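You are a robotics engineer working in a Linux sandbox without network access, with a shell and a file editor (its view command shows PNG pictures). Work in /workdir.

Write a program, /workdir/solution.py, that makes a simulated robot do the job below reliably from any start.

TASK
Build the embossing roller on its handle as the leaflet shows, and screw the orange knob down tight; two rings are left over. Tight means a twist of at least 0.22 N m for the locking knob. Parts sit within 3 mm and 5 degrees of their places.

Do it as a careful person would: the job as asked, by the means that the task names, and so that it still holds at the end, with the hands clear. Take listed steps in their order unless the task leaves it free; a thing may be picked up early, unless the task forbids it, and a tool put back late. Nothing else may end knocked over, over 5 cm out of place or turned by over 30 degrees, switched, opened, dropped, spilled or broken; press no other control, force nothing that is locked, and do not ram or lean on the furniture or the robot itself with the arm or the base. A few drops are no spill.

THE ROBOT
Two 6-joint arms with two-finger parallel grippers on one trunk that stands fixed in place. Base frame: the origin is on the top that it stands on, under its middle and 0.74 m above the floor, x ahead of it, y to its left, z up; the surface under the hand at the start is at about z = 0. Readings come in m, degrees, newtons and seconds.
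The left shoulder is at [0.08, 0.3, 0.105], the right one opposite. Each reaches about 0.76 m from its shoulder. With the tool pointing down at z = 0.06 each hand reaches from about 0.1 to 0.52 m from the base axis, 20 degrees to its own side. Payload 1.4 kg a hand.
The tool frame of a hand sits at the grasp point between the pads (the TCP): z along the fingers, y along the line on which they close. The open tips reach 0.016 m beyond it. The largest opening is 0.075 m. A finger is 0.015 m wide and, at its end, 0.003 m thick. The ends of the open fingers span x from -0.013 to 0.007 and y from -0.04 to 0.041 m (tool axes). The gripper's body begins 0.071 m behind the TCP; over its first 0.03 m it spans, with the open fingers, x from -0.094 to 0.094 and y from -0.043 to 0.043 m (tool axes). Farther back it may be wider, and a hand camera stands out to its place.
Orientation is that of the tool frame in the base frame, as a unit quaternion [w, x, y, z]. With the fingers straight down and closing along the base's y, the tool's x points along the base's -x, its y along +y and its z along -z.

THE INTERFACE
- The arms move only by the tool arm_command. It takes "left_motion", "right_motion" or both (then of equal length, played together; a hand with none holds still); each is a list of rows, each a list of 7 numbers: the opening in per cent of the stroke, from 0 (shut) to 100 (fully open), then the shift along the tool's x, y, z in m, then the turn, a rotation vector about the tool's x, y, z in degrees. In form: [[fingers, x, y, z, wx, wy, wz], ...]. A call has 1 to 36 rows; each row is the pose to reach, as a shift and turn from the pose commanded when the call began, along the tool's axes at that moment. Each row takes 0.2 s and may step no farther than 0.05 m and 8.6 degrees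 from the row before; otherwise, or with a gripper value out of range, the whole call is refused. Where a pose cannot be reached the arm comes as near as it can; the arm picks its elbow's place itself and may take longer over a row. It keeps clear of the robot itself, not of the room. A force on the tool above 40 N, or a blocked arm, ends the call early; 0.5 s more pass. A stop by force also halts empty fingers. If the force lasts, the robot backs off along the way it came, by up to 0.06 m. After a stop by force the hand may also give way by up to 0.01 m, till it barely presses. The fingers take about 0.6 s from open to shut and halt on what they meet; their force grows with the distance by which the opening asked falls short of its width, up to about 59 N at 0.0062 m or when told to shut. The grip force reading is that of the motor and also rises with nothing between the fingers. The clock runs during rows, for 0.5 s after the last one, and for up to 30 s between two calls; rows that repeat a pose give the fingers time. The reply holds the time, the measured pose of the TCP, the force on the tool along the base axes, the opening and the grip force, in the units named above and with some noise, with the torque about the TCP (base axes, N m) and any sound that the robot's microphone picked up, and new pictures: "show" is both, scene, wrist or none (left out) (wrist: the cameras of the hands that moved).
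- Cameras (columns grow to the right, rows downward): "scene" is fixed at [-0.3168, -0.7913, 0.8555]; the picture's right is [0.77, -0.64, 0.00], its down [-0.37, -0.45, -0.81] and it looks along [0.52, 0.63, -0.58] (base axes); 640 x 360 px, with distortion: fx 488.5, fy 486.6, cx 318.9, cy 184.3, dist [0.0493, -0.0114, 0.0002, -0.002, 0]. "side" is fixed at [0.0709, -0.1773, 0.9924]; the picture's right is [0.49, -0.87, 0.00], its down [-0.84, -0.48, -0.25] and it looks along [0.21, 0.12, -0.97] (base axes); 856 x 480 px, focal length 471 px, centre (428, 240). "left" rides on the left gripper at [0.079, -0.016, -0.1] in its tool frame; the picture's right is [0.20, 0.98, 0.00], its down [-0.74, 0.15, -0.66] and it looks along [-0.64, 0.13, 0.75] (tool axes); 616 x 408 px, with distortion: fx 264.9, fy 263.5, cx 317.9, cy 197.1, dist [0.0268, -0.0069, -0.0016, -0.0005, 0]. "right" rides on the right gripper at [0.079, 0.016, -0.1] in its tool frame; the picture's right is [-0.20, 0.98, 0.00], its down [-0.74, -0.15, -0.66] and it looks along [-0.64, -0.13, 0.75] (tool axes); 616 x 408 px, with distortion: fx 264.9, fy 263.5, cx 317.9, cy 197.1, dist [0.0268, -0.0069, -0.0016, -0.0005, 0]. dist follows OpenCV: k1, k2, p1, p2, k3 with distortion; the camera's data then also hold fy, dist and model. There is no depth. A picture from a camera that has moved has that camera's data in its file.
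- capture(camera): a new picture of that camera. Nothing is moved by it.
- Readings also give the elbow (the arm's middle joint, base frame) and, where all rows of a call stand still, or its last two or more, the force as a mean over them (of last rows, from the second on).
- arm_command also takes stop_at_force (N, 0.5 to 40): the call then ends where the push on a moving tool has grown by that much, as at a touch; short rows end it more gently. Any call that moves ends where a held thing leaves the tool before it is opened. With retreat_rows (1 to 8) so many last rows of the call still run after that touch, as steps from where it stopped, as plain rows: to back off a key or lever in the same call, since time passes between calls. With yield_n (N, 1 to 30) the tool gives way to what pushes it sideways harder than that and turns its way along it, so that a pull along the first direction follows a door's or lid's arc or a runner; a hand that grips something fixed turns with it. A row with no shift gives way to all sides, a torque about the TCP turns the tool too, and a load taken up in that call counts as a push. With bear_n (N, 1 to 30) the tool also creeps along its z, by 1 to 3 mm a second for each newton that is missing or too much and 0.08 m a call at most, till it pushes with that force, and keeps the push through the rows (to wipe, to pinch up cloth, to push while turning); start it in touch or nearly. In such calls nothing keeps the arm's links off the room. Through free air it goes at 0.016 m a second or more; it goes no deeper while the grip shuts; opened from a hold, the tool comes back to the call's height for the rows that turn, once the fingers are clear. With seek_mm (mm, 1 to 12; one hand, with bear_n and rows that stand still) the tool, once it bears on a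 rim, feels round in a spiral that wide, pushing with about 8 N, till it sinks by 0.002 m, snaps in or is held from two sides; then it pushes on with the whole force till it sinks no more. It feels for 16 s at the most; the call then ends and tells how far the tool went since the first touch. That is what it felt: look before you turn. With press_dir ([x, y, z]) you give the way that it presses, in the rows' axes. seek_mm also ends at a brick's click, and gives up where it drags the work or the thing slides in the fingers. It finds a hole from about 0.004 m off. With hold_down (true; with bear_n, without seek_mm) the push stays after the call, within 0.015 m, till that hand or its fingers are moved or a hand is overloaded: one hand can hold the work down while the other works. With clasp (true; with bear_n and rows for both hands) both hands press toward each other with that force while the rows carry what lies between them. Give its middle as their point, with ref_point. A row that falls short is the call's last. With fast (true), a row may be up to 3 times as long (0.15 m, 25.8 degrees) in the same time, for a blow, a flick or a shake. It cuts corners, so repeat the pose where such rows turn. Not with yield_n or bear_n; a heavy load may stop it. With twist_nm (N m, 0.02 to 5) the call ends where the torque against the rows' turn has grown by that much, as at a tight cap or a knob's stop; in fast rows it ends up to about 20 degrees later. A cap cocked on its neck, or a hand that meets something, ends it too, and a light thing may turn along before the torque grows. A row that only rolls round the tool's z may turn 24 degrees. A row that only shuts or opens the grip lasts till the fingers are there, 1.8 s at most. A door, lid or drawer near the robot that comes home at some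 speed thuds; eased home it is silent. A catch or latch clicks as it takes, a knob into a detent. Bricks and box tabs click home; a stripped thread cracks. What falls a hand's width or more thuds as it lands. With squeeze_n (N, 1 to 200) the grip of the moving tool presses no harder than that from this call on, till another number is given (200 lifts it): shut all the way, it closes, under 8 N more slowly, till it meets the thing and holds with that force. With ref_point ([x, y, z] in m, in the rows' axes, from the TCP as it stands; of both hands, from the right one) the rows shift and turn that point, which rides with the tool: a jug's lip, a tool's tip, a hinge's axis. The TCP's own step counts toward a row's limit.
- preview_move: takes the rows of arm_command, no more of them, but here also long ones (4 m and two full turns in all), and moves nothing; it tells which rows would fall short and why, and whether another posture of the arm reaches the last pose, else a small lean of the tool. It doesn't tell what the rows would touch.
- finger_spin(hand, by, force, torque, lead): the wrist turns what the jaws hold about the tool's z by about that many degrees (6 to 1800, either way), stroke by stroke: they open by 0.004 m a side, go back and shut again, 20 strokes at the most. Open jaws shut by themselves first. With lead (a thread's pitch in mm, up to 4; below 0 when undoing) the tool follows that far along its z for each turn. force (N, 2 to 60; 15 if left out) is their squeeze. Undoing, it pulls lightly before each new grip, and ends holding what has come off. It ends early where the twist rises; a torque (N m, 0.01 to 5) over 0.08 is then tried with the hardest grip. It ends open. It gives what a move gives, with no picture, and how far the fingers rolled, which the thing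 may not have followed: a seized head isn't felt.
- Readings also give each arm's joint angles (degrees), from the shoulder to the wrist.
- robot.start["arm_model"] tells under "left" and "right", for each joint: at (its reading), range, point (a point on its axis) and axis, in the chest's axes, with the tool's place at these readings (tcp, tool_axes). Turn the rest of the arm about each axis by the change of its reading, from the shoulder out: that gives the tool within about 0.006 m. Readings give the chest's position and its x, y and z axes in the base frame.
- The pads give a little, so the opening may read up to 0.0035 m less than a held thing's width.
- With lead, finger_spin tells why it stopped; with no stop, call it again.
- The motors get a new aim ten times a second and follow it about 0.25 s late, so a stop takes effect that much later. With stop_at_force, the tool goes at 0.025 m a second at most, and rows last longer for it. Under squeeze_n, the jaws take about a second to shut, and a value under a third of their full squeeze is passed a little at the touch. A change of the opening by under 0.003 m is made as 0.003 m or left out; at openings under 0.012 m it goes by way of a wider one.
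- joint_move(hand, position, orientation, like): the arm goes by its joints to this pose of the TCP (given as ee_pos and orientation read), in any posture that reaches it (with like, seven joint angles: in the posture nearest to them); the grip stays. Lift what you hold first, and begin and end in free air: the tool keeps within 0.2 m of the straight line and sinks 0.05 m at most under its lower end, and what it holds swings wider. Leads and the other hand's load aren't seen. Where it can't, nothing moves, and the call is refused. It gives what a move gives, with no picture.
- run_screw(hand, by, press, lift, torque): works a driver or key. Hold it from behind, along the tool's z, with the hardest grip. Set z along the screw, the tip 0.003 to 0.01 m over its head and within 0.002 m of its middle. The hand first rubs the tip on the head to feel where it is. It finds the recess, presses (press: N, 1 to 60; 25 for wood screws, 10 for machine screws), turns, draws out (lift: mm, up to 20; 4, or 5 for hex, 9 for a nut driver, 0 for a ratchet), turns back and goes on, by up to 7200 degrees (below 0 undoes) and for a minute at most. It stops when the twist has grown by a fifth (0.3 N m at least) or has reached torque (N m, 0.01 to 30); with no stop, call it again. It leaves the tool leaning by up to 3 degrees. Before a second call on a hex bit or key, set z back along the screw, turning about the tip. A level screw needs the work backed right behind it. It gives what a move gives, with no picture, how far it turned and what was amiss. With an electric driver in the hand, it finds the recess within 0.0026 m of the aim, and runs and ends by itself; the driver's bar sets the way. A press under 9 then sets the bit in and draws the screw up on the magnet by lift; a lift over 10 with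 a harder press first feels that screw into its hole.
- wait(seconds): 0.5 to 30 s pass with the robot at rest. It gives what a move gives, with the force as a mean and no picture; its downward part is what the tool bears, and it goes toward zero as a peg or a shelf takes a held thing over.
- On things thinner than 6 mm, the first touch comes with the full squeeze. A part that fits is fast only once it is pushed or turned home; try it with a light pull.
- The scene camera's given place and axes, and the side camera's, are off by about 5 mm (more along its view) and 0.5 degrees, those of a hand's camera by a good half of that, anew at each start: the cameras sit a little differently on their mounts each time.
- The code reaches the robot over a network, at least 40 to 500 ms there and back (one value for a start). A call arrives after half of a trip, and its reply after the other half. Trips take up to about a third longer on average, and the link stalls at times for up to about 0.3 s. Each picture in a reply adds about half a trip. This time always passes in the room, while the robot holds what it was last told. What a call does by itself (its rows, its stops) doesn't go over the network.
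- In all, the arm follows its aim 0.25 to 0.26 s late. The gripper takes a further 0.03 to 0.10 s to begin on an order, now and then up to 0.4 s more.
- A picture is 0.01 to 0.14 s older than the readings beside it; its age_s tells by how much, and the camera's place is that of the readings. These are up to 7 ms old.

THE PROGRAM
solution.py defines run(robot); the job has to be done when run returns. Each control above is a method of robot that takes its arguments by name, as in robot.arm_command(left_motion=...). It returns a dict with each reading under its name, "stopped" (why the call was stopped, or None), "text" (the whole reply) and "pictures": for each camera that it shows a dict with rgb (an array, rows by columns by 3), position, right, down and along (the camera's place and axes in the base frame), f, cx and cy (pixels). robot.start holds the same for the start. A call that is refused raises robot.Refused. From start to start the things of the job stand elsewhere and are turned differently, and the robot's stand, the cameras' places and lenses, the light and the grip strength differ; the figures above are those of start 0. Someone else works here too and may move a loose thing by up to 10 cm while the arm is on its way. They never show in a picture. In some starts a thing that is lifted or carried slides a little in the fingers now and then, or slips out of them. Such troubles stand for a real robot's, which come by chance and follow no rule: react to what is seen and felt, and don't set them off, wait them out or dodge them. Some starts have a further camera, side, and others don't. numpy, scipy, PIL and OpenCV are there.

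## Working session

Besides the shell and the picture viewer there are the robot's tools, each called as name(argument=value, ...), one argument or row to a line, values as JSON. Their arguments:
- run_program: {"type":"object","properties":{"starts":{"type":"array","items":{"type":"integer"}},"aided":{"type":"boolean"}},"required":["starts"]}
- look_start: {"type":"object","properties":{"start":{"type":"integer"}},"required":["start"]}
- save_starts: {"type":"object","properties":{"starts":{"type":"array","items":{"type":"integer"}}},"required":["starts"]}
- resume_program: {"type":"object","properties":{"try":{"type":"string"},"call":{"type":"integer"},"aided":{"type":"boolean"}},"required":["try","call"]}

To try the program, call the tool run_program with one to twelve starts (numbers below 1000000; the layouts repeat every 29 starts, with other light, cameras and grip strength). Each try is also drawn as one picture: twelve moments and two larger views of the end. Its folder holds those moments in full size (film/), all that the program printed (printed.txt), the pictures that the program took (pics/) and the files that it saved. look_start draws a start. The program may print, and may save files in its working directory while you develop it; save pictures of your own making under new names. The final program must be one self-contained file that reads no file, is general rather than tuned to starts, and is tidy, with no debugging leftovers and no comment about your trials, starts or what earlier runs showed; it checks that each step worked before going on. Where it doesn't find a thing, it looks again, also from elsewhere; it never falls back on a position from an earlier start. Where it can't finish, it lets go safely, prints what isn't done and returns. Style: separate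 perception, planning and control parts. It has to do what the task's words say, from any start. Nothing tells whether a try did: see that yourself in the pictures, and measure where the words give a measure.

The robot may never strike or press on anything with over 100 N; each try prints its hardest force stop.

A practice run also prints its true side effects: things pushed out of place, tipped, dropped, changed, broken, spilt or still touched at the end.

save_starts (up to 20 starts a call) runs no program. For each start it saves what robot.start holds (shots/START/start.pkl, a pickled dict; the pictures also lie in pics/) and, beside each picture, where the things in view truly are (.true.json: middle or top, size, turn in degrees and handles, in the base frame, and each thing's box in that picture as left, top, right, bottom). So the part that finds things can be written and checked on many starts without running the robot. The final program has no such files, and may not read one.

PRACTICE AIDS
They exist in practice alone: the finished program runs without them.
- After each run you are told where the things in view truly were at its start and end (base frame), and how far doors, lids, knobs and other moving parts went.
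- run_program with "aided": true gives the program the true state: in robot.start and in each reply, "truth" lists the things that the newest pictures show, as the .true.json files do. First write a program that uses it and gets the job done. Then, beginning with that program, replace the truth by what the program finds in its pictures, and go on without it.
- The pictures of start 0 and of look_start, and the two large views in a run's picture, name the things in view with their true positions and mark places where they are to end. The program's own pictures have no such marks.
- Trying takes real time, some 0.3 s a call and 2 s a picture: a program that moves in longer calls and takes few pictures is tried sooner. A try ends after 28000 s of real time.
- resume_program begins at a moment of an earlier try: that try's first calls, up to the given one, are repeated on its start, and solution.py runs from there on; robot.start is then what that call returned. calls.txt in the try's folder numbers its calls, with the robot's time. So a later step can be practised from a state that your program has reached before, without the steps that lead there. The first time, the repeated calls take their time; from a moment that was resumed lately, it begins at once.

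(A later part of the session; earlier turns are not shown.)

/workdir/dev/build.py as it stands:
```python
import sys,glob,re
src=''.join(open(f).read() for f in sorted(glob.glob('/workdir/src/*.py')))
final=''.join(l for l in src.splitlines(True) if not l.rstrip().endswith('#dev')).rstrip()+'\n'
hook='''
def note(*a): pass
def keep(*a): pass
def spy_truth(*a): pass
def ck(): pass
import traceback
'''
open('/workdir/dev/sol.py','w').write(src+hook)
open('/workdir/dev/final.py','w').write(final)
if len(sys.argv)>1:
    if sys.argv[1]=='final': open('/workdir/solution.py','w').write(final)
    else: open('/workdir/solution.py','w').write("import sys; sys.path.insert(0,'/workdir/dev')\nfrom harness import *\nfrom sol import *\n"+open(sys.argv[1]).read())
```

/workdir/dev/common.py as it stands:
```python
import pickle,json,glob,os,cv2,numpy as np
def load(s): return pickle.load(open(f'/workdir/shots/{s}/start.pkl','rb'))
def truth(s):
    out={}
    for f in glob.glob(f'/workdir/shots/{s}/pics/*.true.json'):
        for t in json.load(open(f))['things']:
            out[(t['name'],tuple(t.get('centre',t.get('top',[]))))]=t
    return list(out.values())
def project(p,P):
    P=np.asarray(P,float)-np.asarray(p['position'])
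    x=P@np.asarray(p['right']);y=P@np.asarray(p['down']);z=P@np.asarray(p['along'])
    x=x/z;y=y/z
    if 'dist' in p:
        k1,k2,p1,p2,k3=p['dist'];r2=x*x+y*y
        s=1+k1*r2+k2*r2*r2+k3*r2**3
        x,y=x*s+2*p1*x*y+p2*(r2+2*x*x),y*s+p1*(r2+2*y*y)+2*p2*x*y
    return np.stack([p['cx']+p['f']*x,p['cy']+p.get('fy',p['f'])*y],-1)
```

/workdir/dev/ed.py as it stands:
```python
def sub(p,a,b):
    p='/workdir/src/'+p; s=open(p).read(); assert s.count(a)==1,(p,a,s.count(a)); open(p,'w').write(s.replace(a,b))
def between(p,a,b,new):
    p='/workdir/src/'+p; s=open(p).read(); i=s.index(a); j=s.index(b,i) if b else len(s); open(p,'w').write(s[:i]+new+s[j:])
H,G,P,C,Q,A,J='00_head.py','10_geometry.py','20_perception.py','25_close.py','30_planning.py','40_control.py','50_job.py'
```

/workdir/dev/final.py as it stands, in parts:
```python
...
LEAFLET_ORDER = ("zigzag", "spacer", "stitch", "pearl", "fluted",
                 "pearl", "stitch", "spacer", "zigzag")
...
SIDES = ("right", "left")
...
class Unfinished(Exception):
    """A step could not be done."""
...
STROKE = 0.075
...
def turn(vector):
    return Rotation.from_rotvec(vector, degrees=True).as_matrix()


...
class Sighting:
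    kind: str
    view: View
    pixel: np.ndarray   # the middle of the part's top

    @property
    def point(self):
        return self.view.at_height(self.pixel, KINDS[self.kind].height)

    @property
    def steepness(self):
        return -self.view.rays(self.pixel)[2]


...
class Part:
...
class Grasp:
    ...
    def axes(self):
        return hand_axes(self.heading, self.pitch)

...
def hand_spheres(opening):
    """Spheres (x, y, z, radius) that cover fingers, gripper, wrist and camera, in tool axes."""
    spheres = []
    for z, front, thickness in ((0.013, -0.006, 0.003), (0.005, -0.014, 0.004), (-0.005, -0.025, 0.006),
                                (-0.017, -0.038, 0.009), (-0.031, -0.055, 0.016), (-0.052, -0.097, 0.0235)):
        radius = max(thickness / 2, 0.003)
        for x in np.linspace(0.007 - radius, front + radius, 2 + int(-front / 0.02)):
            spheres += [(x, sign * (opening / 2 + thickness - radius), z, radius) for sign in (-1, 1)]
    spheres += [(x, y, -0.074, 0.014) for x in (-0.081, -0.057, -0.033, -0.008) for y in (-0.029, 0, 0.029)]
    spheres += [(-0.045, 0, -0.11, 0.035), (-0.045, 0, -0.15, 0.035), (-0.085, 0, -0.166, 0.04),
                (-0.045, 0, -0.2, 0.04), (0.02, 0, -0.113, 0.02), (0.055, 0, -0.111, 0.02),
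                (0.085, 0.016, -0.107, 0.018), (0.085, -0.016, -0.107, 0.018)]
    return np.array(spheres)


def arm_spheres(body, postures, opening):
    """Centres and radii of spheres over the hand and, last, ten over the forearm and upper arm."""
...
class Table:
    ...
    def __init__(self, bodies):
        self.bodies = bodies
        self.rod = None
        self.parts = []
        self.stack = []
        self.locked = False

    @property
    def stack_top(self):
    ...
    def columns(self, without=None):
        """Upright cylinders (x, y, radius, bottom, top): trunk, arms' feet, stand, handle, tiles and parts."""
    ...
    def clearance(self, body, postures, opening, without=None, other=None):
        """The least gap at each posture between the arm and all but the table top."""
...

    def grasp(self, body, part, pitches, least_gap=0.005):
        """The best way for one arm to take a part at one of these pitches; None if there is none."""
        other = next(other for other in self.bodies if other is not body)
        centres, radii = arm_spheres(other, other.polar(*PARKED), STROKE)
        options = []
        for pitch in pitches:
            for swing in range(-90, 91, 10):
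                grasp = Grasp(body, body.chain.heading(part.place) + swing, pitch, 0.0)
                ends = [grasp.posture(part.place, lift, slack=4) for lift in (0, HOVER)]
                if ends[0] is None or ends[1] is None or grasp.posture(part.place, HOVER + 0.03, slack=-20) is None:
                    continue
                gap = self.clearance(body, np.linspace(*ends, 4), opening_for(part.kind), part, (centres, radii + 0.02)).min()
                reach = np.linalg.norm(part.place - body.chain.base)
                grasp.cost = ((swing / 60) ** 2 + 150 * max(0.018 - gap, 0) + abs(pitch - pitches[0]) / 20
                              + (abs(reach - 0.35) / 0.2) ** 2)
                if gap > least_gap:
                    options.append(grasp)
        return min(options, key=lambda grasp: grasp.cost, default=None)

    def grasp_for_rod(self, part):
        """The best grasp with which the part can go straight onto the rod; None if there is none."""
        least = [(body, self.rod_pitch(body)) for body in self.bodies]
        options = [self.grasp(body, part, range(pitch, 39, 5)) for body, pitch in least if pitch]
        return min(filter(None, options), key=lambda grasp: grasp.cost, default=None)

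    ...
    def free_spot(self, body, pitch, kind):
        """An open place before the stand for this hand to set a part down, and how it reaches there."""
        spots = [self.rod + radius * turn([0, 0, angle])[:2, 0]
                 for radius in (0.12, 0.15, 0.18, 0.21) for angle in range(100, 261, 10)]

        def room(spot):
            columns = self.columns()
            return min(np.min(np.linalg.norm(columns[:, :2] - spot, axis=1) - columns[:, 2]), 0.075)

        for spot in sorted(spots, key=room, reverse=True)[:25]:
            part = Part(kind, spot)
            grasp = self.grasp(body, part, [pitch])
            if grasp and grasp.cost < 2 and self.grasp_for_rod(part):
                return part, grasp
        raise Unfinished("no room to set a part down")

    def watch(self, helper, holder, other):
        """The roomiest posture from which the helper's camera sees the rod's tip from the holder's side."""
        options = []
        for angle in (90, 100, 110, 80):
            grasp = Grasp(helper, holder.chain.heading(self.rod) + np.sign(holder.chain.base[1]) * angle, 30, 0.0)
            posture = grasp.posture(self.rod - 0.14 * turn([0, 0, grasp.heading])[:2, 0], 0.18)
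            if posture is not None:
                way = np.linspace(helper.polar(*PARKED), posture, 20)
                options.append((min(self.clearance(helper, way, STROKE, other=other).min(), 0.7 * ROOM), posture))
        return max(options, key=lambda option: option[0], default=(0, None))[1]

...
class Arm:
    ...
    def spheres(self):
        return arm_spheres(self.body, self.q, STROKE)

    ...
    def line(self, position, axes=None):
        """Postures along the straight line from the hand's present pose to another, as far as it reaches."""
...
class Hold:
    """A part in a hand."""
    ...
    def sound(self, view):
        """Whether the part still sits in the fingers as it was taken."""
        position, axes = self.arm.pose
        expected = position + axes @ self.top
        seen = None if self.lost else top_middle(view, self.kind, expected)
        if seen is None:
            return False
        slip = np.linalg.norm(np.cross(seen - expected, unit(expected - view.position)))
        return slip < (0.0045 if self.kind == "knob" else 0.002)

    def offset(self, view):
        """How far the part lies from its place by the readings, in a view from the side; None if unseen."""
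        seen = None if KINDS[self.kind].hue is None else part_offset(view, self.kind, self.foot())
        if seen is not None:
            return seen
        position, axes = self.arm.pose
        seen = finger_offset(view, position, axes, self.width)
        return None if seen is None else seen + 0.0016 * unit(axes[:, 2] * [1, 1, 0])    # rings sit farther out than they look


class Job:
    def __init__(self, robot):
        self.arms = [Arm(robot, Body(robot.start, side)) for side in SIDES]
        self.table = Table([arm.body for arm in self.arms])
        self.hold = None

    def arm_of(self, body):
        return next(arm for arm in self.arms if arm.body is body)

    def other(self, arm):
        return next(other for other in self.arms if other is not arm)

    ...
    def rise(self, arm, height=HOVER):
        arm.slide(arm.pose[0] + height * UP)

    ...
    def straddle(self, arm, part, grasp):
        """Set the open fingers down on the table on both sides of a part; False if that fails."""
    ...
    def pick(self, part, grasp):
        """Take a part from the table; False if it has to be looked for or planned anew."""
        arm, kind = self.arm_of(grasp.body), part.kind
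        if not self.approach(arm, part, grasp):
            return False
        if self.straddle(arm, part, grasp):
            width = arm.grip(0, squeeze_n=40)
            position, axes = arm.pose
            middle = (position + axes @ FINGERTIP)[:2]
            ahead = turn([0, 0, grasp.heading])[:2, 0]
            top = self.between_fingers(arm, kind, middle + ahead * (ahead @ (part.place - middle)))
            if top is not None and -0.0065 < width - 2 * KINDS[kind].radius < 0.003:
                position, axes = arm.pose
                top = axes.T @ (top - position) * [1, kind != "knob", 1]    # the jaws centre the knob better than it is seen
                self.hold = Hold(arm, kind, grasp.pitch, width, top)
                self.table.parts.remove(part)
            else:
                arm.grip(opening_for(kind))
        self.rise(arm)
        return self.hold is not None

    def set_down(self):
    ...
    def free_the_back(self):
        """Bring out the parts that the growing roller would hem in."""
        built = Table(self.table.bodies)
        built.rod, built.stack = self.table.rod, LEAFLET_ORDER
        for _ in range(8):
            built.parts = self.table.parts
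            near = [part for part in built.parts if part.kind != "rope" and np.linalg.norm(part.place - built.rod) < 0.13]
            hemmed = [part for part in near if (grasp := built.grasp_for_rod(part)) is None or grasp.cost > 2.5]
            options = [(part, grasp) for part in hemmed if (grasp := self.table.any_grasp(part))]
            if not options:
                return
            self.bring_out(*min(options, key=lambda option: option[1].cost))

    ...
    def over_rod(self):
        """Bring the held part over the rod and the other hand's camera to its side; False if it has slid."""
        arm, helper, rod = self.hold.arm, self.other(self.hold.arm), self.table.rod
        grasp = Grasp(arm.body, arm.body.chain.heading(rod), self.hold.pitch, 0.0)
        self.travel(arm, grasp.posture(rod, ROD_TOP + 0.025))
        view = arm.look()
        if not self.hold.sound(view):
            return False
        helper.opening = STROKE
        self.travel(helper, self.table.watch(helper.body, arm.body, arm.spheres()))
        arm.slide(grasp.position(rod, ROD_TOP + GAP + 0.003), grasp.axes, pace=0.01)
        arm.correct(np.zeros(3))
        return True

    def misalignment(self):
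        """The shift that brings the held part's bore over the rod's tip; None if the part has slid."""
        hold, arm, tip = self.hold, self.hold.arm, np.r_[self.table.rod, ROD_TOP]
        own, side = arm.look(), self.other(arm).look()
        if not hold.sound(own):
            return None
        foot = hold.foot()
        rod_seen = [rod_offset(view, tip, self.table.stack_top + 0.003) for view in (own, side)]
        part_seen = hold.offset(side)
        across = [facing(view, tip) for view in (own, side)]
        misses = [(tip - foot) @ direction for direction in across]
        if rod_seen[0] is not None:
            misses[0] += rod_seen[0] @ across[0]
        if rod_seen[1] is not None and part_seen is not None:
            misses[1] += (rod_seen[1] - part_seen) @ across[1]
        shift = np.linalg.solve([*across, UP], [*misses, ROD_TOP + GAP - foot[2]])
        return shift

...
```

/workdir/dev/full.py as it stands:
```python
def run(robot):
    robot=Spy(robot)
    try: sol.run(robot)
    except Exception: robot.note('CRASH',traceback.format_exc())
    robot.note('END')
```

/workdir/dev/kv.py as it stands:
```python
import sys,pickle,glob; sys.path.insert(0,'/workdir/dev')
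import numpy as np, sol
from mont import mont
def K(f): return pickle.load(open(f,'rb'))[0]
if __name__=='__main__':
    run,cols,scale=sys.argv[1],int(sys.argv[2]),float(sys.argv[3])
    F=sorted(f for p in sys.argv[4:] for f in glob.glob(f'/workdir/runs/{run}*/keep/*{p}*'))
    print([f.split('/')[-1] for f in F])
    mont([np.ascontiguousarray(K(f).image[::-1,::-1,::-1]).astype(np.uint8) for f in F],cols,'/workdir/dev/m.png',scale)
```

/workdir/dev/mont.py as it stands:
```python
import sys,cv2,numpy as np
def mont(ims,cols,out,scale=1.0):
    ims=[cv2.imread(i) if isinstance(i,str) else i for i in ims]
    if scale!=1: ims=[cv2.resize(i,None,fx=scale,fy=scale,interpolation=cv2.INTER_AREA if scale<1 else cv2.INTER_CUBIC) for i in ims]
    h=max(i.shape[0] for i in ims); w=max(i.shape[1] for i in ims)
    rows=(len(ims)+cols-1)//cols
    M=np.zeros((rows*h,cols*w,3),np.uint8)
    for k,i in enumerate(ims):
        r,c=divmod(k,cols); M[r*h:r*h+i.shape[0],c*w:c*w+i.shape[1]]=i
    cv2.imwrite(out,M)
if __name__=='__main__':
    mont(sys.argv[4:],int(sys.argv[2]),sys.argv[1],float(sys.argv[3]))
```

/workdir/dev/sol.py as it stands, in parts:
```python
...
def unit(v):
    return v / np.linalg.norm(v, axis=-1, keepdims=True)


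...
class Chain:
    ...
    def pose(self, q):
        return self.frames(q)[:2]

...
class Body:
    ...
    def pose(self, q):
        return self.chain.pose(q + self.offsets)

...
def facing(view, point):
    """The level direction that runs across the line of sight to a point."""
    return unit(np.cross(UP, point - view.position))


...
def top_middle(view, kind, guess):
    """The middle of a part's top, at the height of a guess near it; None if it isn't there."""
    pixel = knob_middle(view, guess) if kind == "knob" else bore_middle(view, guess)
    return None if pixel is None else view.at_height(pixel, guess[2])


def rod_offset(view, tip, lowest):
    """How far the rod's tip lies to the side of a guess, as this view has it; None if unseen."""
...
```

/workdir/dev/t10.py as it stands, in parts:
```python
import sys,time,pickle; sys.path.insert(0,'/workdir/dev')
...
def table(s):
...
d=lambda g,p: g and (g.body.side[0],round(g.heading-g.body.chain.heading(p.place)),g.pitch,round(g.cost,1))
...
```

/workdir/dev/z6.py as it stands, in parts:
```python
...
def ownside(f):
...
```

View /workdir/dev/m.png

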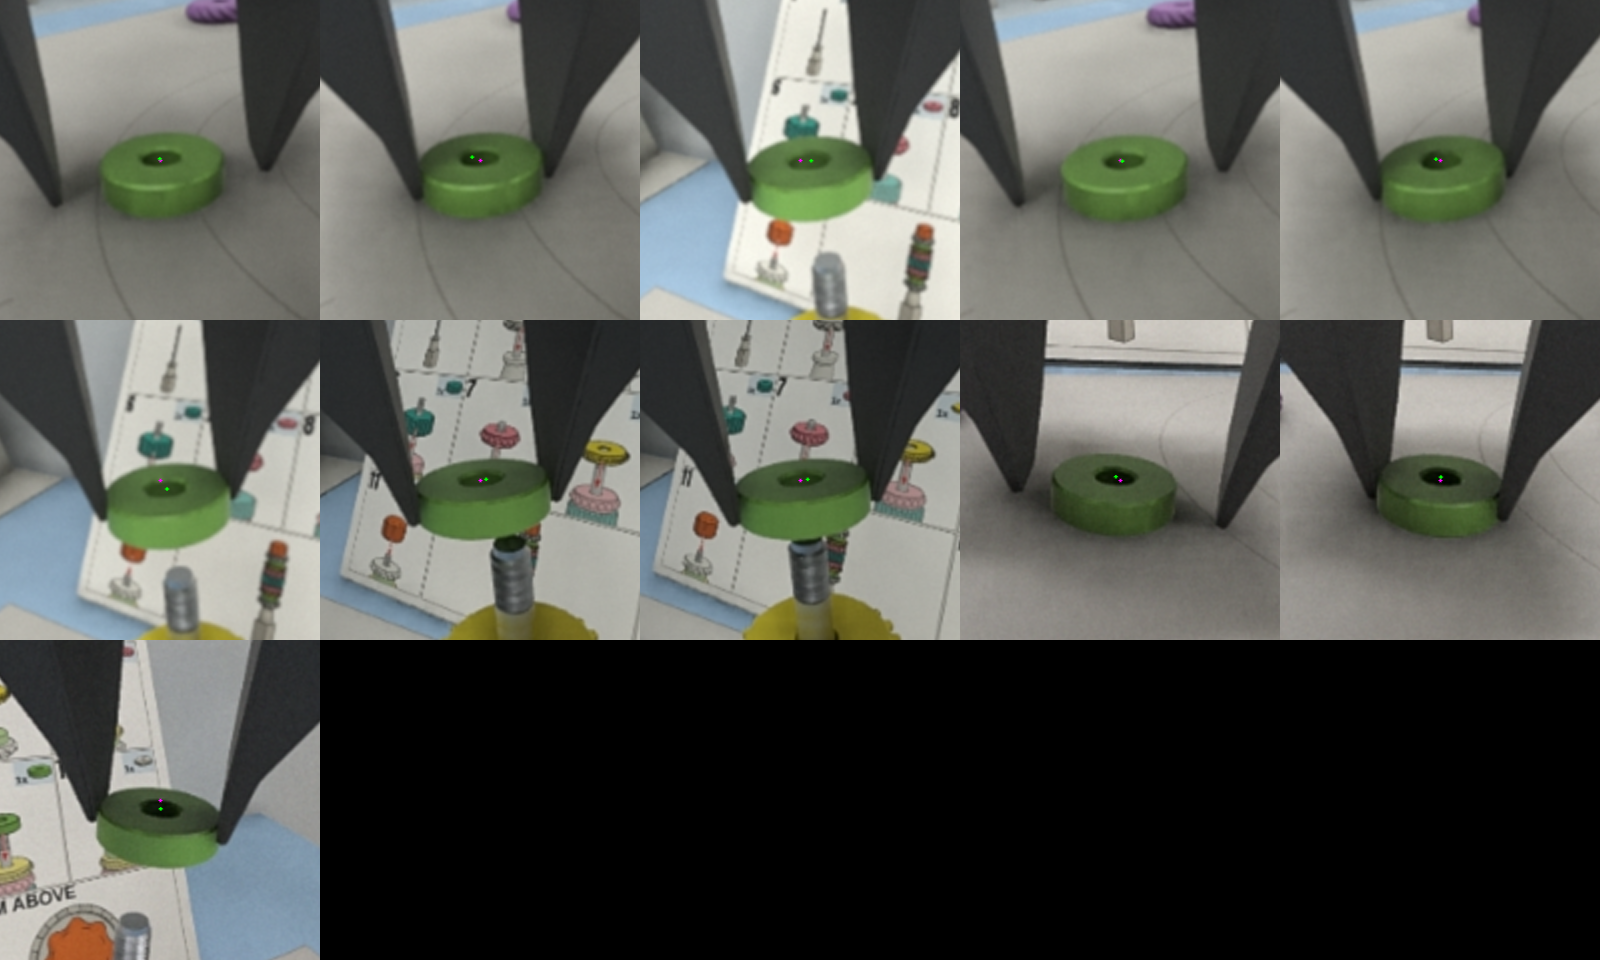

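```bash
cd /workdir/dev; cat > an12.py <<'E'
from kv import *
from sol import *
import collections,re,types
sol.note=lambda *a:None
R=collections.defaultdict(list); seen=set(); S=collections.defaultdict(list)
for f in sorted(f for p in sys.argv[1:] for f in glob.glob(f'/workdir/runs/{p}*/keep/*own_*')):
    kind=f.split('_')[-1][:-4]
    (own,side,top,w,tip,st),T=pickle.load(open(f,'rb'))
    key=(f.split('/')[3],tuple(top.round(6)))
    if sum(k[:2]==key for k in seen)>=3: continue
    seen.add(key+(f,))
    rr=[t for t in T if kind in t['name'] and t['centre'][2]>.2]; h=[t for t in T if 'handle' in t['name']]
    if not rr or not h: continue
    p,A=own.body.pose(own.q); a=facing(own,tip); need=(np.array(h[0]['centre'])-rr[0]['centre'])*[1,1,0]@a
    rod=rod_offset(own,tip,st+.003)
    now=top_middle(own,kind,p+A@top)
    e=[np.nan if rod is None or c is None else ((tip-c+rod)@a-need)*1e3 for c in (p+A@top,p+A@(top*[1,0,1]),now)]
    R[kind,own.body.side].append(e+[f])
    if now is not None:
        ex=p+A@top; d=np.cross(unit(ex-own.position),A[:,1]); S[kind].append((round(abs((now-ex)@unit(d))*1e3,1),rr[0].get('tilt')))
for k,v in sorted(R.items()):
    e=np.array([x[:3] for x in v]); print(k,len(e),*[f'| med {np.nanmedian(c):.1f} sd {np.nanstd(c):.2f} min {np.nanmin(c):.1f} max {np.nanmax(c):.1f} nan {np.isnan(c).sum()}' for c in e.T if not np.isnan(c).all()])
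print([(x[3][14:],np.round(x[1],1)) for v in R.values() for x in v if abs(x[1])>2.2])
for k,v in S.items(): print(k,sorted(v)[-12:],sorted(v,key=lambda x:x[1])[-4:])
E
python3 an12.py 021 022
```

```text
('fluted', 'left') 50 | med 0.0 sd 0.35 min -0.9 max 0.8 nan 0 | med 0.2 sd 0.38 min -1.0 max 0.9 nan 0 | med -0.1 sd 0.36 min -1.0 max 0.7 nan 0
('fluted', 'right') 4 | med 0.0 sd 0.44 min -0.5 max 0.8 nan 0 | med -0.0 sd 0.33 min -0.3 max 0.6 nan 0 | med 0.4 sd 0.32 min 0.1 max 0.9 nan 0
('knob', 'left') 27 | med 0.4 sd 2.07 min -3.2 max 8.5 nan 0 | med 0.4 sd 2.04 min -2.3 max 8.5 nan 0 | med 0.4 sd 2.14 min -2.3 max 8.5 nan 0
('knob', 'right') 20 | med -0.0 sd 2.90 min -1.3 max 10.1 nan 0 | med -0.2 sd 2.78 min -1.0 max 9.7 nan 0 | med 0.5 sd 2.65 min -0.2 max 9.9 nan 0
('pearl', 'left') 76 | med 0.2 sd 0.52 min -0.9 max 1.1 nan 0 | med 0.1 sd 0.48 min -0.8 max 1.3 nan 0 | med -0.1 sd 0.47 min -1.2 max 0.9 nan 0
('pearl', 'right') 28 | med -0.4 sd 0.46 min -1.2 max 0.5 nan 0 | med -0.5 sd 0.47 min -1.5 max 0.2 nan 0 | med -0.0 sd 0.43 min -1.3 max 0.5 nan 0
('spacer', 'left') 33 | med -0.0 sd 0.45 min -0.7 max 1.4 nan 0 | med -0.0 sd 0.45 min -0.7 max 1.4 nan 0 | med -0.2 sd 0.41 min -1.0 max 1.2 nan 0
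('spacer', 'right') 76 | med -0.2 sd 0.58 min -1.6 max 1.6 nan 0 | med -0.2 sd 0.44 min -1.2 max 0.7 nan 0 | med 0.3 sd 0.71 min -1.0 max 2.8 nan 0
('stitch', 'left') 44 | med 0.1 sd 0.52 min -0.7 max 1.4 nan 0 | med 0.1 sd 0.48 min -1.0 max 1.1 nan 0 | med -0.2 sd 0.47 min -0.9 max 1.0 nan 0
('stitch', 'right') 56 | med -0.0 sd 0.51 min -1.1 max 1.3 nan 0 | med -0.2 sd 0.52 min -1.5 max 1.0 nan 0 | med 0.1 sd 0.57 min -1.2 max 1.4 nan 0
('zigzag', 'left') 37 | med -0.1 sd 0.48 min -0.9 max 1.1 nan 0 | med -0.1 sd 0.40 min -0.9 max 0.6 nan 0 | med -0.4 sd 0.40 min -1.1 max 0.6 nan 0
('zigzag', 'right') 70 | med 0.0 sd 0.55 min -1.2 max 1.3 nan 0 | med -0.0 sd 0.53 min -1.2 max 1.5 nan 0 | med 0.2 sd 0.50 min -0.8 max 1.7 nan 0
[('021_start76/keep/0497_own_knob.pkl', np.float64(-2.3)), ('021_start76/keep/0500_own_knob.pkl', np.float64(6.7)), ('022_start85/keep/0468_own_knob.pkl', np.float64(8.5)), ('021_start69/keep/0494_own_knob.pkl', np.float64(8.1)), ('021_start69/keep/0497_own_knob.pkl', np.float64(9.7))]
zigzag [(np.float64(0.3), 1), (np.float64(0.3), 1), (np.float64(0.3), 1), (np.float64(0.3), 1), (np.float64(0.4), 0), (np.float64(0.4), 1), (np.float64(0.4), 1), (np.float64(0.4), 1), (np.float64(0.4), 1), (np.float64(0.4), 1), (np.float64(0.6), 0), (np.float64(0.7), 0)] [(np.float64(0.0), 3), (np.float64(0.1), 5), (np.float64(0.1), 5), (np.float64(0.1), 5)]
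spacer [(np.float64(0.6), 1), (np.float64(0.7), 1), (np.float64(0.7), 1), (np.float64(0.7), 1), (np.float64(0.7), 1), (np.float64(1.3), 2), (np.float64(1.3), 2), (np.float64(1.7), 2), (np.float64(1.8), 1), (np.float64(1.8), 1), (np.float64(1.8), 1), (np.float64(1.9), 1)] [(np.float64(0.3), 7), (np.float64(0.1), 7), (np.float64(0.1), 7), (np.float64(0.0), 8)]
stitch [(np.float64(0.3), 2), (np.float64(0.3), 2), (np.float64(0.3), 2), (np.float64(0.4), 1), (np.float64(0.4), 1), (np.float64(0.4), 2), (np.float64(0.4), 2), (np.float64(0.4), 2), (np.float64(0.4), 2), (np.float64(0.4), 2), (np.float64(0.6), 2), (np.float64(0.6), 2)] [(np.float64(0.3), 2), (np.float64(0.3), 2), (np.float64(0.1), 3), (np.float64(0.2), 3)]
pearl [(np.float64(0.4), 3), (np.float64(0.4), 3), (np.float64(0.4), 3), (np.float64(0.5), 1), (np.float64(0.6), 1), (np.float64(1.4), 1), (np.float64(1.4), 1), (np.float64(1.4), 1), (np.float64(1.4), 1), (np.float64(1.4), 1), (np.float64(1.5), 1), (np.float64(2.6), 4)] [(np.float64(0.0), 3), (np.float64(0.2), 3), (np.float64(0.2), 3), (np.float64(2.6), 4)]
fluted [(np.float64(0.1), 2), (np.float64(0.1), 2), (np.float64(0.1), 2), (np.float64(0.1), 2), (np.float64(0.1), 2), (np.float64(0.1), 2), (np.float64(0.2), 2), (np.float64(0.2), 2), (np.float64(0.4), 2), (np.float64(0.4), 2), (np.float64(0.4), 2), (np.float64(2.3), 2)] [(np.float64(0.0), 2), (np.float64(0.1), 2), (np.float64(0.1), 2), (np.float64(0.1), 2)]
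knob [(np.float64(0.7), 0), (np.float64(0.7), 1), (np.float64(0.7), 1), (np.float64(0.7), 1), (np.float64(0.8), 1), (np.float64(0.9), 1), (np.float64(1.0), 1), (np.float64(1.1), 1), (np.float64(1.1), 2), (np.float64(1.2), 2), (np.float64(1.2), 2), (np.float64(1.2), 2)] [(np.float64(0.3), 2), (np.float64(0.3), 2), (np.float64(0.3), 2), (np.float64(0.3), 3)]
```

```bash
cd /workdir/dev; cat > z13.py <<'E'
from z6 import *
F=['021_start76/keep/0497_own_knob.pkl','021_start76/keep/0500_own_knob.pkl','022_start85/keep/0468_own_knob.pkl','021_start69/keep/0494_own_knob.pkl']
mont([ownside('/workdir/runs/'+f)[0] for f in F],4,'m.png')
E
python3 z13.py | grep -v fit_; for s in 021_start76 021_start69 022_start85 022_start67 022_start91; do echo $s; grep -h 'rod_offset\|pick' ../runs/$s/dev.txt | awk '/pick/{printf "\n%s %s: ",$4,(/left/?"L":"R")} /rod_offset/{n++; if(n%2==1) printf "%.1f(%.1f) ",$5*1000,$4}' | cut -c1-150; echo; done
```

```text
rod_offset 0.42474347 0.0022714275675864972
rod_offset 0.86679304 0.0022521398316213363
rod_offset 0.42664316 0.010983356896578726
rod_offset 0.8366127 0.0019552790221844564
rod_offset 0.3571579 0.009435123242839828
rod_offset 0.83029073 0.00022576349467589546
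rod_offset 0.4557444 0.00601754086003017
rod_offset 0.92989457 -0.003984925433959228
021_start76

fluted R: 
zigzag R: -0.7(0.5) -0.5(0.6) 
spacer R: -0.7(0.6) -0.6(0.7) 
stitch R: -1.0(0.5) -0.5(0.6) 
pearl L: 4.3(0.6) 4.0(0.5) 3.6(0.5) 
fluted L: 
fluted L: 
fluted L: 3.8(0.5) 3.7(0.5) 4.3(0.5) 
pearl R: -1.2(0.6) -0.7(0.6) 
stitch L: 4.1(0.6) 3.8(0.6) 4.0(0.6) 
spacer R: -0.4(0.4) -1.0(0.4) 
zigzag L: 3.8(0.6) 3.6(0.6) 
knob L: 4.4(0.5) 2.3(0.4) 11.0(0.4) 11.5(0.4) 11.8(0.4) 10.4(0.5) 11.2(0.4) 11.4(0.4) 10.4(0.4) 2.3(0.3) 11.0(0.4) 2.7(0.4) 4.3(0.4) 

021_start69

fluted L: 
zigzag R: -2.7(0.5) -2.7(0.5) -2.6(0.5) 
spacer L: 0.4(0.5) 0.3(0.5) 0.0(0.5) 
stitch L: 0.1(0.5) 0.0(0.5) 
pearl L: 0.7(0.5) 0.0(0.5) 
fluted L: 0.8(0.5) 0.3(0.5) 
pearl R: -2.7(0.6) -2.6(0.6) -2.7(0.5) 
stitch R: -3.1(0.6) -2.9(0.6) -3.0(0.5) 
spacer R: -3.4(0.6) -3.0(0.6) -3.0(0.6) 
zigzag R: -2.5(0.8) -2.0(0.7) 
knob R: 6.0(0.5) 7.2(0.4) -1.7(0.5) -1.5(0.5) -2.2(0.5) 

022_start85

zigzag R: -1.5(0.6) -1.5(0.6) -1.7(0.6) 
spacer R: -2.1(0.6) -1.7(0.6) -1.5(0.6) 
stitch L: 0.3(0.6) -0.1(0.6) 
pearl L: 0.0(0.6) 0.3(0.6) 
fluted L: 0.4(0.6) 0.0(0.6) 
pearl L: 0.3(0.7) 0.2(0.7) 
stitch R: -1.6(0.6) -1.5(0.6) 
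spacer R: -1.6(0.5) -1.6(0.5) -1.8(0.5) 
zigzag R: -2.2(0.6) -1.0(0.6) 
knob L: 1.0(0.4) 0.7(0.5) 9.4(0.4) 1.0(0.4) 1.1(0.4) 0.4(0.4) 

022_start67

knob R: 
zigzag L: 2.5(0.6) 2.8(0.5) 2.5(0.5) 2.5(0.5) 2.8(0.5) 
spacer R: -1.7(0.6) 
spacer R: -1.6(0.6) -1.6(0.6) 
stitch R: -1.2(0.6) -1.5(0.6) -1.6(0.6) -1.6(0.6) -1.6(0.6) 
pearl L: 2.8(0.5) 2.3(0.5) 2.7(0.6) 
fluted L: 
fluted R: -1.7(0.6) -1.5(0.6) 
pearl L: 3.2(0.6) 3.0(0.5) 2.6(0.5) 
stitch R: -1.6(0.6) -1.6(0.5) 
spacer L: 
spacer L: 
spacer L: 
spacer L: 
spacer L: 
spacer L: 
spacer L: 
spacer L: 
spacer L: 
spacer L: 
spacer L: 2.8(0.4) 2.7(0.4) 2.5(0.4) 2.5(0.4) 2.6(0.4) 2.6(0.4) 2.5(0.4) 2.1(0.4) 2.7(0.4) 2.2(0.4) 2.3(0.4) 2.3(0.4) 2.4(0.4) 2.6(0.4) 2.2(0.4) 1.9(0
spacer R: 
spacer R: 
spacer R: 
spacer R: 
spacer R: -2.0(0.4) -2.3(0.4) 
zigzag R: -2.0(0.5) -1.5(0.5) 
knob R: -1.7(0.4) -1.9(0.4) -2.1(0.4) 

022_start91

zigzag R: 
zigzag R: -0.6(0.5) -0.8(0.5) -0.4(0.5) 
spacer R: -0.5(0.4) -1.5(0.5) -0.1(0.4) -1.4(0.5) -0.1(0.5) -0.3(0.5) 
stitch R: -0.6(0.5) -0.3(0.4) -1.6(0.5) -0.3(0.4) 
pearl L: 3.6(0.4) 1.6(0.4) 2.7(0.5) 2.4(0.5) 2.2(0.5) 1.9(0.5) 2.3(0.5) 3.0(0.4) 2.7(0.6) 
fluted L: 3.2(0.5) 2.7(0.5) 2.8(0.6) 2.7(0.6) 2.5(0.5) 2.3(0.5) 3.0(0.5) 
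pearl L: 3.5(0.5) 
pearl R: -1.2(0.6) -2.0(0.6) -2.0(0.5) -1.7(0.6) 
stitch L: 3.9(0.6) 3.3(0.7) 3.2(0.7) 
spacer R: -2.0(0.5) -2.0(0.4) 
spacer L: 
spacer L: 3.5(0.6) 3.4(0.6) 3.7(0.6) 
zigzag L: 3.2(0.6) 2.9(0.6) 2.6(0.7) 
knob L: 4.2(0.7) 4.3(0.6) 3.8(0.5) 
```

View /workdir/dev/m.png

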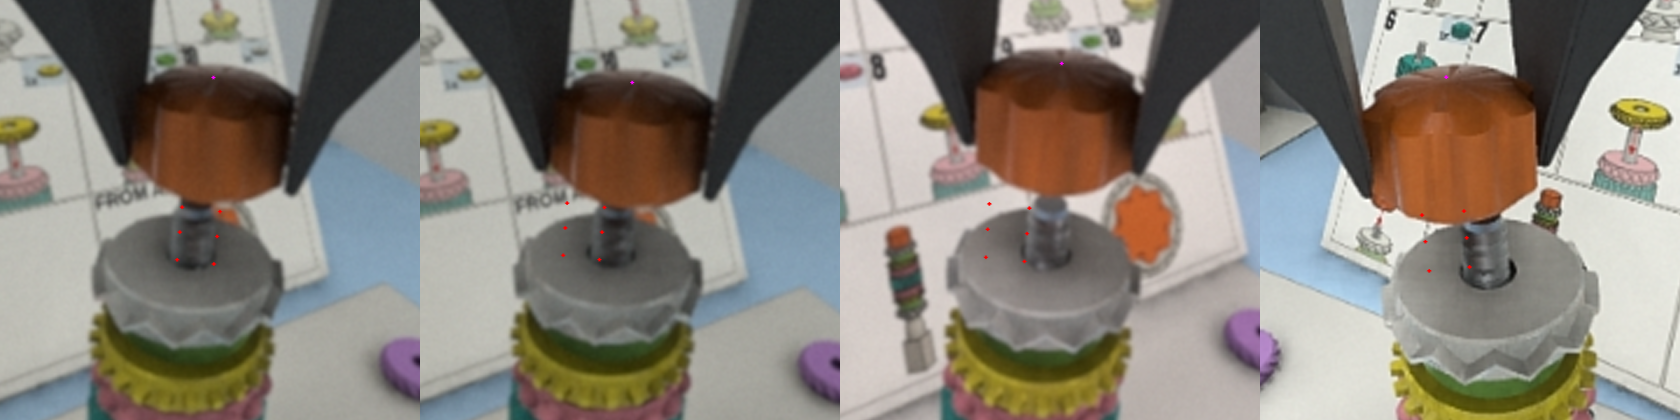

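```bash
cd /workdir/dev; cat > e_4.py <<'E'
from ed import *
# hold
between(J,"        slip = np.linalg.norm(np.cross(seen","\n    def offset(",'''        slip = abs((seen - expected) @ unit(np.cross(expected - view.position, axes[:, 1])))
        note("slid", slip * 1e3, self.arm.width)  #dev
        return slip < 0.0025
''')
sub(J,'''                top = axes.T @ (top - position) * [1, kind != "knob", 1]    # the jaws centre the knob better than it is seen
                self.hold = Hold(arm, kind, grasp.pitch, width, top)
''','''                self.hold = Hold(arm, kind, grasp.pitch, width, axes.T @ (top - position) * [1, 0, 1])
''')
sub(J,"in tool axes\n","in tool axes; the jaws centre it\n")
sub(J,'''        self.rise(arm)
        return self.hold is not None
''','''        if self.hold is None:
            self.table.failures.append((grasp, planned))
        self.rise(arm)
        return self.hold is not None
''')
sub(J,'''        if self.straddle(arm, part, grasp):
            width''','''        planned = part.place
        if self.straddle(arm, part, grasp):
            width''')
between(J,"        rod_seen = [rod_offset","        shift = np.linalg.solve",'''        lowest = self.table.stack_top + 0.003
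        across = [facing(view, tip) for view in (own, side)]
        misses = [(tip - foot + self.steadied(arm, rod_offset(own, tip, lowest))) @ across[0], (tip - foot) @ across[1]]
        rod_seen, part_seen = rod_offset(side, tip, lowest), hold.offset(side)
        if rod_seen is not None and part_seen is not None:
            misses[1] += (rod_seen - part_seen) @ across[1]
''')
sub(J,"    def misalignment(self):",'''    def steadied(self, arm, seen):
        """The rod's offset as the holding hand sees it, or its usual one if this sighting is out of line."""
        earlier = self.rod_sightings[arm.side]
        usual = np.median(earlier, 0) if earlier else np.zeros(3)
        if seen is None:
            return usual
        if self.hold.kind != "knob":
            earlier.append(seen)
        return seen if len(earlier) < 3 or np.linalg.norm(seen - usual) < 0.003 else usual

    def misalignment(self):''')
sub(J,'''        self.hold = None

    def arm_of''','''        self.hold = None
        self.rod_sightings = {side: [] for side in SIDES}

    def arm_of''')
# planner
sub(Q,"        self.locked = False\n","        self.locked = False\n        self.failures = []      # grasps that came to nothing, each with its place\n")
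between(Q,"                reach = np.linalg.norm(part.place - body.chain.base)","        return min(options, key=lambda grasp: grasp.cost, default=None)\n\n    def grasp_for_rod",'''                if gap > least_gap:
                    reach = np.linalg.norm(part.place - body.chain.base)
                    grasp.cost = ((swing / 60) ** 2 + abs(pitch - pitches[0]) / 20 + (abs(reach - 0.35) / 0.2) ** 2
                                  + 150 * max(0.018 - gap, 0) + 80 * max(0.095 - self.shoulder_gap(body, ends[0]), 0)
                                  + self.discredit(grasp, part.place))
                    options.append(grasp)
''')
sub(Q,"    def grasp(self, body, part",'''    def shoulder_gap(self, body, posture):
        """How far the robot's own readings put the hand from the other arm's shoulder, which it shuns."""
        centres, radii = arm_spheres(body, posture - body.offsets, STROKE)
        return np.min(np.linalg.norm(centres[0, :-10, :2] - self.other(body).chain.base, axis=1) - radii[:-10])

    def discredit(self, grasp, place):
        """What a grasp costs for being like those that have failed."""
        return sum(0.7 + (abs(grasp.heading - failed.heading) < 25) for failed, where in self.failures
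                   if failed.body is grasp.body and np.linalg.norm(place - where) < 0.04)

    def grasp(self, body, part''')
sub(Q,"        other = next(other for other in self.bodies if other is not body)\n","        other = self.other(body)\n")
sub(Q,"    @property\n    def stack_top",'''    def other(self, body):
        return next(other for other in self.bodies if other is not body)

    @property
    def stack_top''')
between(Q,"        spots = [self.rod + radius","    def watch(",'''        columns = self.columns()
        spots = [self.rod + radius * turn([0, 0, angle])[:2, 0]
                 for radius in (0.12, 0.15, 0.18, 0.21) for angle in range(100, 261, 10)]

        def crowding(spot):
            room = np.min(np.linalg.norm(columns[:, :2] - spot, axis=1) - columns[:, 2])
            return 40 * max(0.075 - room, 0) + 2 * abs(spot[1])

        options = []
        for spot in sorted(spots, key=crowding):
            part = Part(kind, spot)
            if (there := self.grasp(body, part, [pitch])) and (again := self.grasp_for_rod(part)):
                options.append((crowding(spot) + there.cost + again.cost, part, there))
            if len(options) > 5:
                break
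        if not options:
            raise Unfinished("no room to set a part down")
        return min(options, key=lambda option: option[0])[1:]

''')
sub(Q,"    def watch(self, helper, holder, other):",'''    def watch(self, holder, spheres):''')
sub(Q,'''        """The roomiest posture from which the helper's camera sees the rod's tip from the holder's side."""
        options = []
''','''        """The roomiest posture from which the other hand's camera sees the rod's tip from the holder's side."""
        helper, options = self.other(holder), []
''')
sub(Q,"self.clearance(helper, way, STROKE, other=other)","self.clearance(helper, way, STROKE, other=spheres)")
sub(J,"self.table.watch(helper.body, arm.body, arm.spheres())","self.table.watch(arm.body, arm.spheres())")
sub(J,"        built.rod, built.stack = self.table.rod, LEAFLET_ORDER\n","        built.rod, built.stack, built.failures = self.table.rod, LEAFLET_ORDER, self.table.failures\n")
E
python3 e_4.py; python3 build.py full.py; cat > t16.py <<'E'
from t10 import *
for s in (2,9,12,0,21,7,28):
    T=table(s)
    for b in T.bodies:
        for pit in (28,10,-8):
            t0=time.time()
            try: p,g=T.free_spot(b,pit,'pearl'); print(s,b.side,pit,p.place,d(g,p),d(T.grasp_for_rod(p),p),f'{time.time()-t0:.1f}s')
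            except Unfinished as e: print(s,b.side,pit,e,f'{time.time()-t0:.1f}s')
E
python3 t16.py; grep -h -B4 -A3 'out of reach' ../runs/022_start{50,93}/dev.txt | cut -c1-150
```

```text
2 right 28 [ 0.138 -0.032] ('r', 0, 28, np.float64(0.1)) ('l', 0, 28, np.float64(0.0)) 3.8s
2 right 10 [ 0.138 -0.032] ('r', 0, 10, np.float64(0.1)) ('l', 0, 28, np.float64(0.0)) 3.7s
2 right -8 [ 0.138 -0.032] ('r', 0, -8, np.float64(0.1)) ('l', 0, 28, np.float64(0.0)) 3.9s
2 left 28 [ 0.138 -0.032] ('l', 0, 28, np.float64(0.0)) ('l', 0, 28, np.float64(0.0)) 3.9s
2 left 10 [ 0.138 -0.032] ('l', 0, 10, np.float64(0.0)) ('l', 0, 28, np.float64(0.0)) 3.9s
2 left -8 [ 0.138 -0.032] ('l', 0, -8, np.float64(0.0)) ('l', 0, 28, np.float64(0.0)) 3.6s
9 right 28 [0.174 0.075] ('r', 0, 28, np.float64(0.0)) ('r', 0, 28, np.float64(0.0)) 3.6s
9 right 10 [0.174 0.075] ('r', 0, 10, np.float64(0.0)) ('r', 0, 28, np.float64(0.0)) 3.6s
9 right -8 [0.174 0.075] ('r', -50, -8, np.float64(0.7)) ('r', 0, 28, np.float64(0.0)) 3.5s
9 left 28 [0.174 0.075] ('l', 0, 28, np.float64(0.2)) ('r', 0, 28, np.float64(0.0)) 3.4s
9 left 10 [0.174 0.075] ('l', 0, 10, np.float64(0.2)) ('r', 0, 28, np.float64(0.0)) 3.6s
9 left -8 [0.174 0.075] ('l', 0, -8, np.float64(0.2)) ('r', 0, 28, np.float64(0.0)) 3.5s
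12 right 28 [ 0.203 -0.005] ('r', 0, 28, np.float64(0.0)) ('r', 0, 28, np.float64(0.0)) 2.4s
12 right 10 [ 0.203 -0.005] ('r', 0, 10, np.float64(0.0)) ('r', 0, 28, np.float64(0.0)) 2.3s
12 right -8 [ 0.203 -0.005] ('r', 0, -8, np.float64(0.0)) ('r', 0, 28, np.float64(0.0)) 2.1s
12 left 28 [ 0.203 -0.005] ('l', 0, 28, np.float64(0.0)) ('r', 0, 28, np.float64(0.0)) 2.1s
12 left 10 [ 0.203 -0.005] ('l', 0, 10, np.float64(0.0)) ('r', 0, 28, np.float64(0.0)) 2.2s
12 left -8 [ 0.203 -0.005] ('l', 0, -8, np.float64(0.0)) ('r', 0, 28, np.float64(0.0)) 2.2s
0 right 28 [ 0.205 -0.01 ] ('r', 0, 28, np.float64(0.0)) ('l', 0, 30, np.float64(0.0)) 2.9s
0 right 10 [ 0.205 -0.01 ] ('r', 0, 10, np.float64(0.0)) ('l', 0, 30, np.float64(0.0)) 3.0s
0 right -8 [0.178 0.026] ('r', 0, -8, np.float64(0.0)) ('r', 0, 28, np.float64(0.0)) 3.0s
0 left 28 [ 0.205 -0.01 ] ('l', 0, 28, np.float64(0.0)) ('l', 0, 30, np.float64(0.0)) 3.0s
0 left 10 [ 0.205 -0.01 ] ('l', 0, 10, np.float64(0.0)) ('l', 0, 30, np.float64(0.0)) 3.1s
0 left -8 [ 0.205 -0.01 ] ('l', 0, -8, np.float64(0.0)) ('l', 0, 30, np.float64(0.0)) 2.9s
21 right 28 [0.203 0.095] ('r', 0, 28, np.float64(0.1)) ('r', 0, 28, np.float64(0.1)) 3.9s
21 right 10 [0.203 0.095] ('r', 0, 10, np.float64(0.1)) ('r', 0, 28, np.float64(0.1)) 4.2s
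21 right -8 [0.188 0.062] ('r', -40, -8, np.float64(0.5)) ('r', 0, 28, np.float64(0.0)) 4.4s
21 left 28 [0.354 0.167] ('l', 0, 28, np.float64(0.0)) ('l', 0, 30, np.float64(0.0)) 4.0s
21 left 10 [0.354 0.167] ('l', 0, 10, np.float64(0.0)) ('l', 0, 30, np.float64(0.0)) 3.9s
21 left -8 [0.354 0.167] ('l', 0, -8, np.float64(0.0)) ('l', 0, 30, np.float64(0.0)) 3.8s
7 right 28 [ 0.231 -0.02 ] ('r', 0, 28, np.float64(0.0)) ('l', 0, 28, np.float64(0.0)) 3.5s
7 right 10 [ 0.166 -0.022] ('r', 0, 10, np.float64(0.1)) ('l', 0, 28, np.float64(0.0)) 3.5s
7 right -8 [ 0.166 -0.022] ('r', 0, -8, np.float64(0.1)) ('l', 0, 28, np.float64(0.0)) 3.4s
7 left 28 [ 0.231 -0.02 ] ('l', 0, 28, np.float64(0.0)) ('l', 0, 28, np.float64(0.0)) 3.6s
7 left 10 [ 0.231 -0.02 ] ('l', 0, 10, np.float64(0.0)) ('l', 0, 28, np.float64(0.0)) 3.5s
7 left -8 [ 0.231 -0.02 ] ('l', 0, -8, np.float64(0.0)) ('l', 0, 28, np.float64(0.0)) 3.5s
28 right 28 [ 0.231 -0.   ] ('r', 0, 28, np.float64(0.0)) ('l', 0, 30, np.float64(0.0)) 3.1s
28 right 10 [ 0.231 -0.   ] ('r', 0, 10, np.float64(0.0)) ('l', 0, 30, np.float64(0.0)) 3.3s
28 right -8 [ 0.231 -0.   ] ('r', 0, -8, np.float64(0.0)) ('l', 0, 30, np.float64(0.0)) 3.4s
28 left 28 [ 0.231 -0.   ] ('l', 0, 28, np.float64(0.0)) ('l', 0, 30, np.float64(0.0)) 3.2s
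28 left 10 [ 0.231 -0.   ] ('l', -20, 10, np.float64(0.1)) ('l', 0, 30, np.float64(0.0)) 3.2s
28 left -8 [ 0.231 -0.   ] ('l', -30, -8, np.float64(0.3)) ('l', 0, 30, np.float64(0.0)) 3.2s
[676 t1591] stroke False 0.05 0.0349
[680 t1607] stroke False 0.09 0.0349
[684 t1621] stroke False 0.06 0.0349
[688 t1635] stroke True 0.64 0.0349
[689 t1637]    reply: arm_command None ["left hand out of reach, approached as far as the arm can: row 1 (row 1: the arm can't take that pose from thi
[693 t1646] tighten 0.46
[694 t1647] tighten 0.64
[697 t1654] slide left err [ 0.4126  2.9192 -2.5389] F [ 2.7 -2.2  1.1]
--
[543 t1244] stroke False 0.11 0.035
[547 t1260] stroke False 0.06 0.0347
[551 t1277] stroke False 0.13 0.035
[555 t1293] stroke True 0.92 0.035
[556 t1294]    reply: arm_command None ["right hand out of reach, approached as far as the arm can: row 1 (row 1: the arm can't take that pose from th
[560 t1303] tighten 0.52
[561 t1305] tighten 0.69
[564 t1310] slide right err [ 2.8424 -1.4651 -3.6126] F [2.3 2.4 2. ]
```

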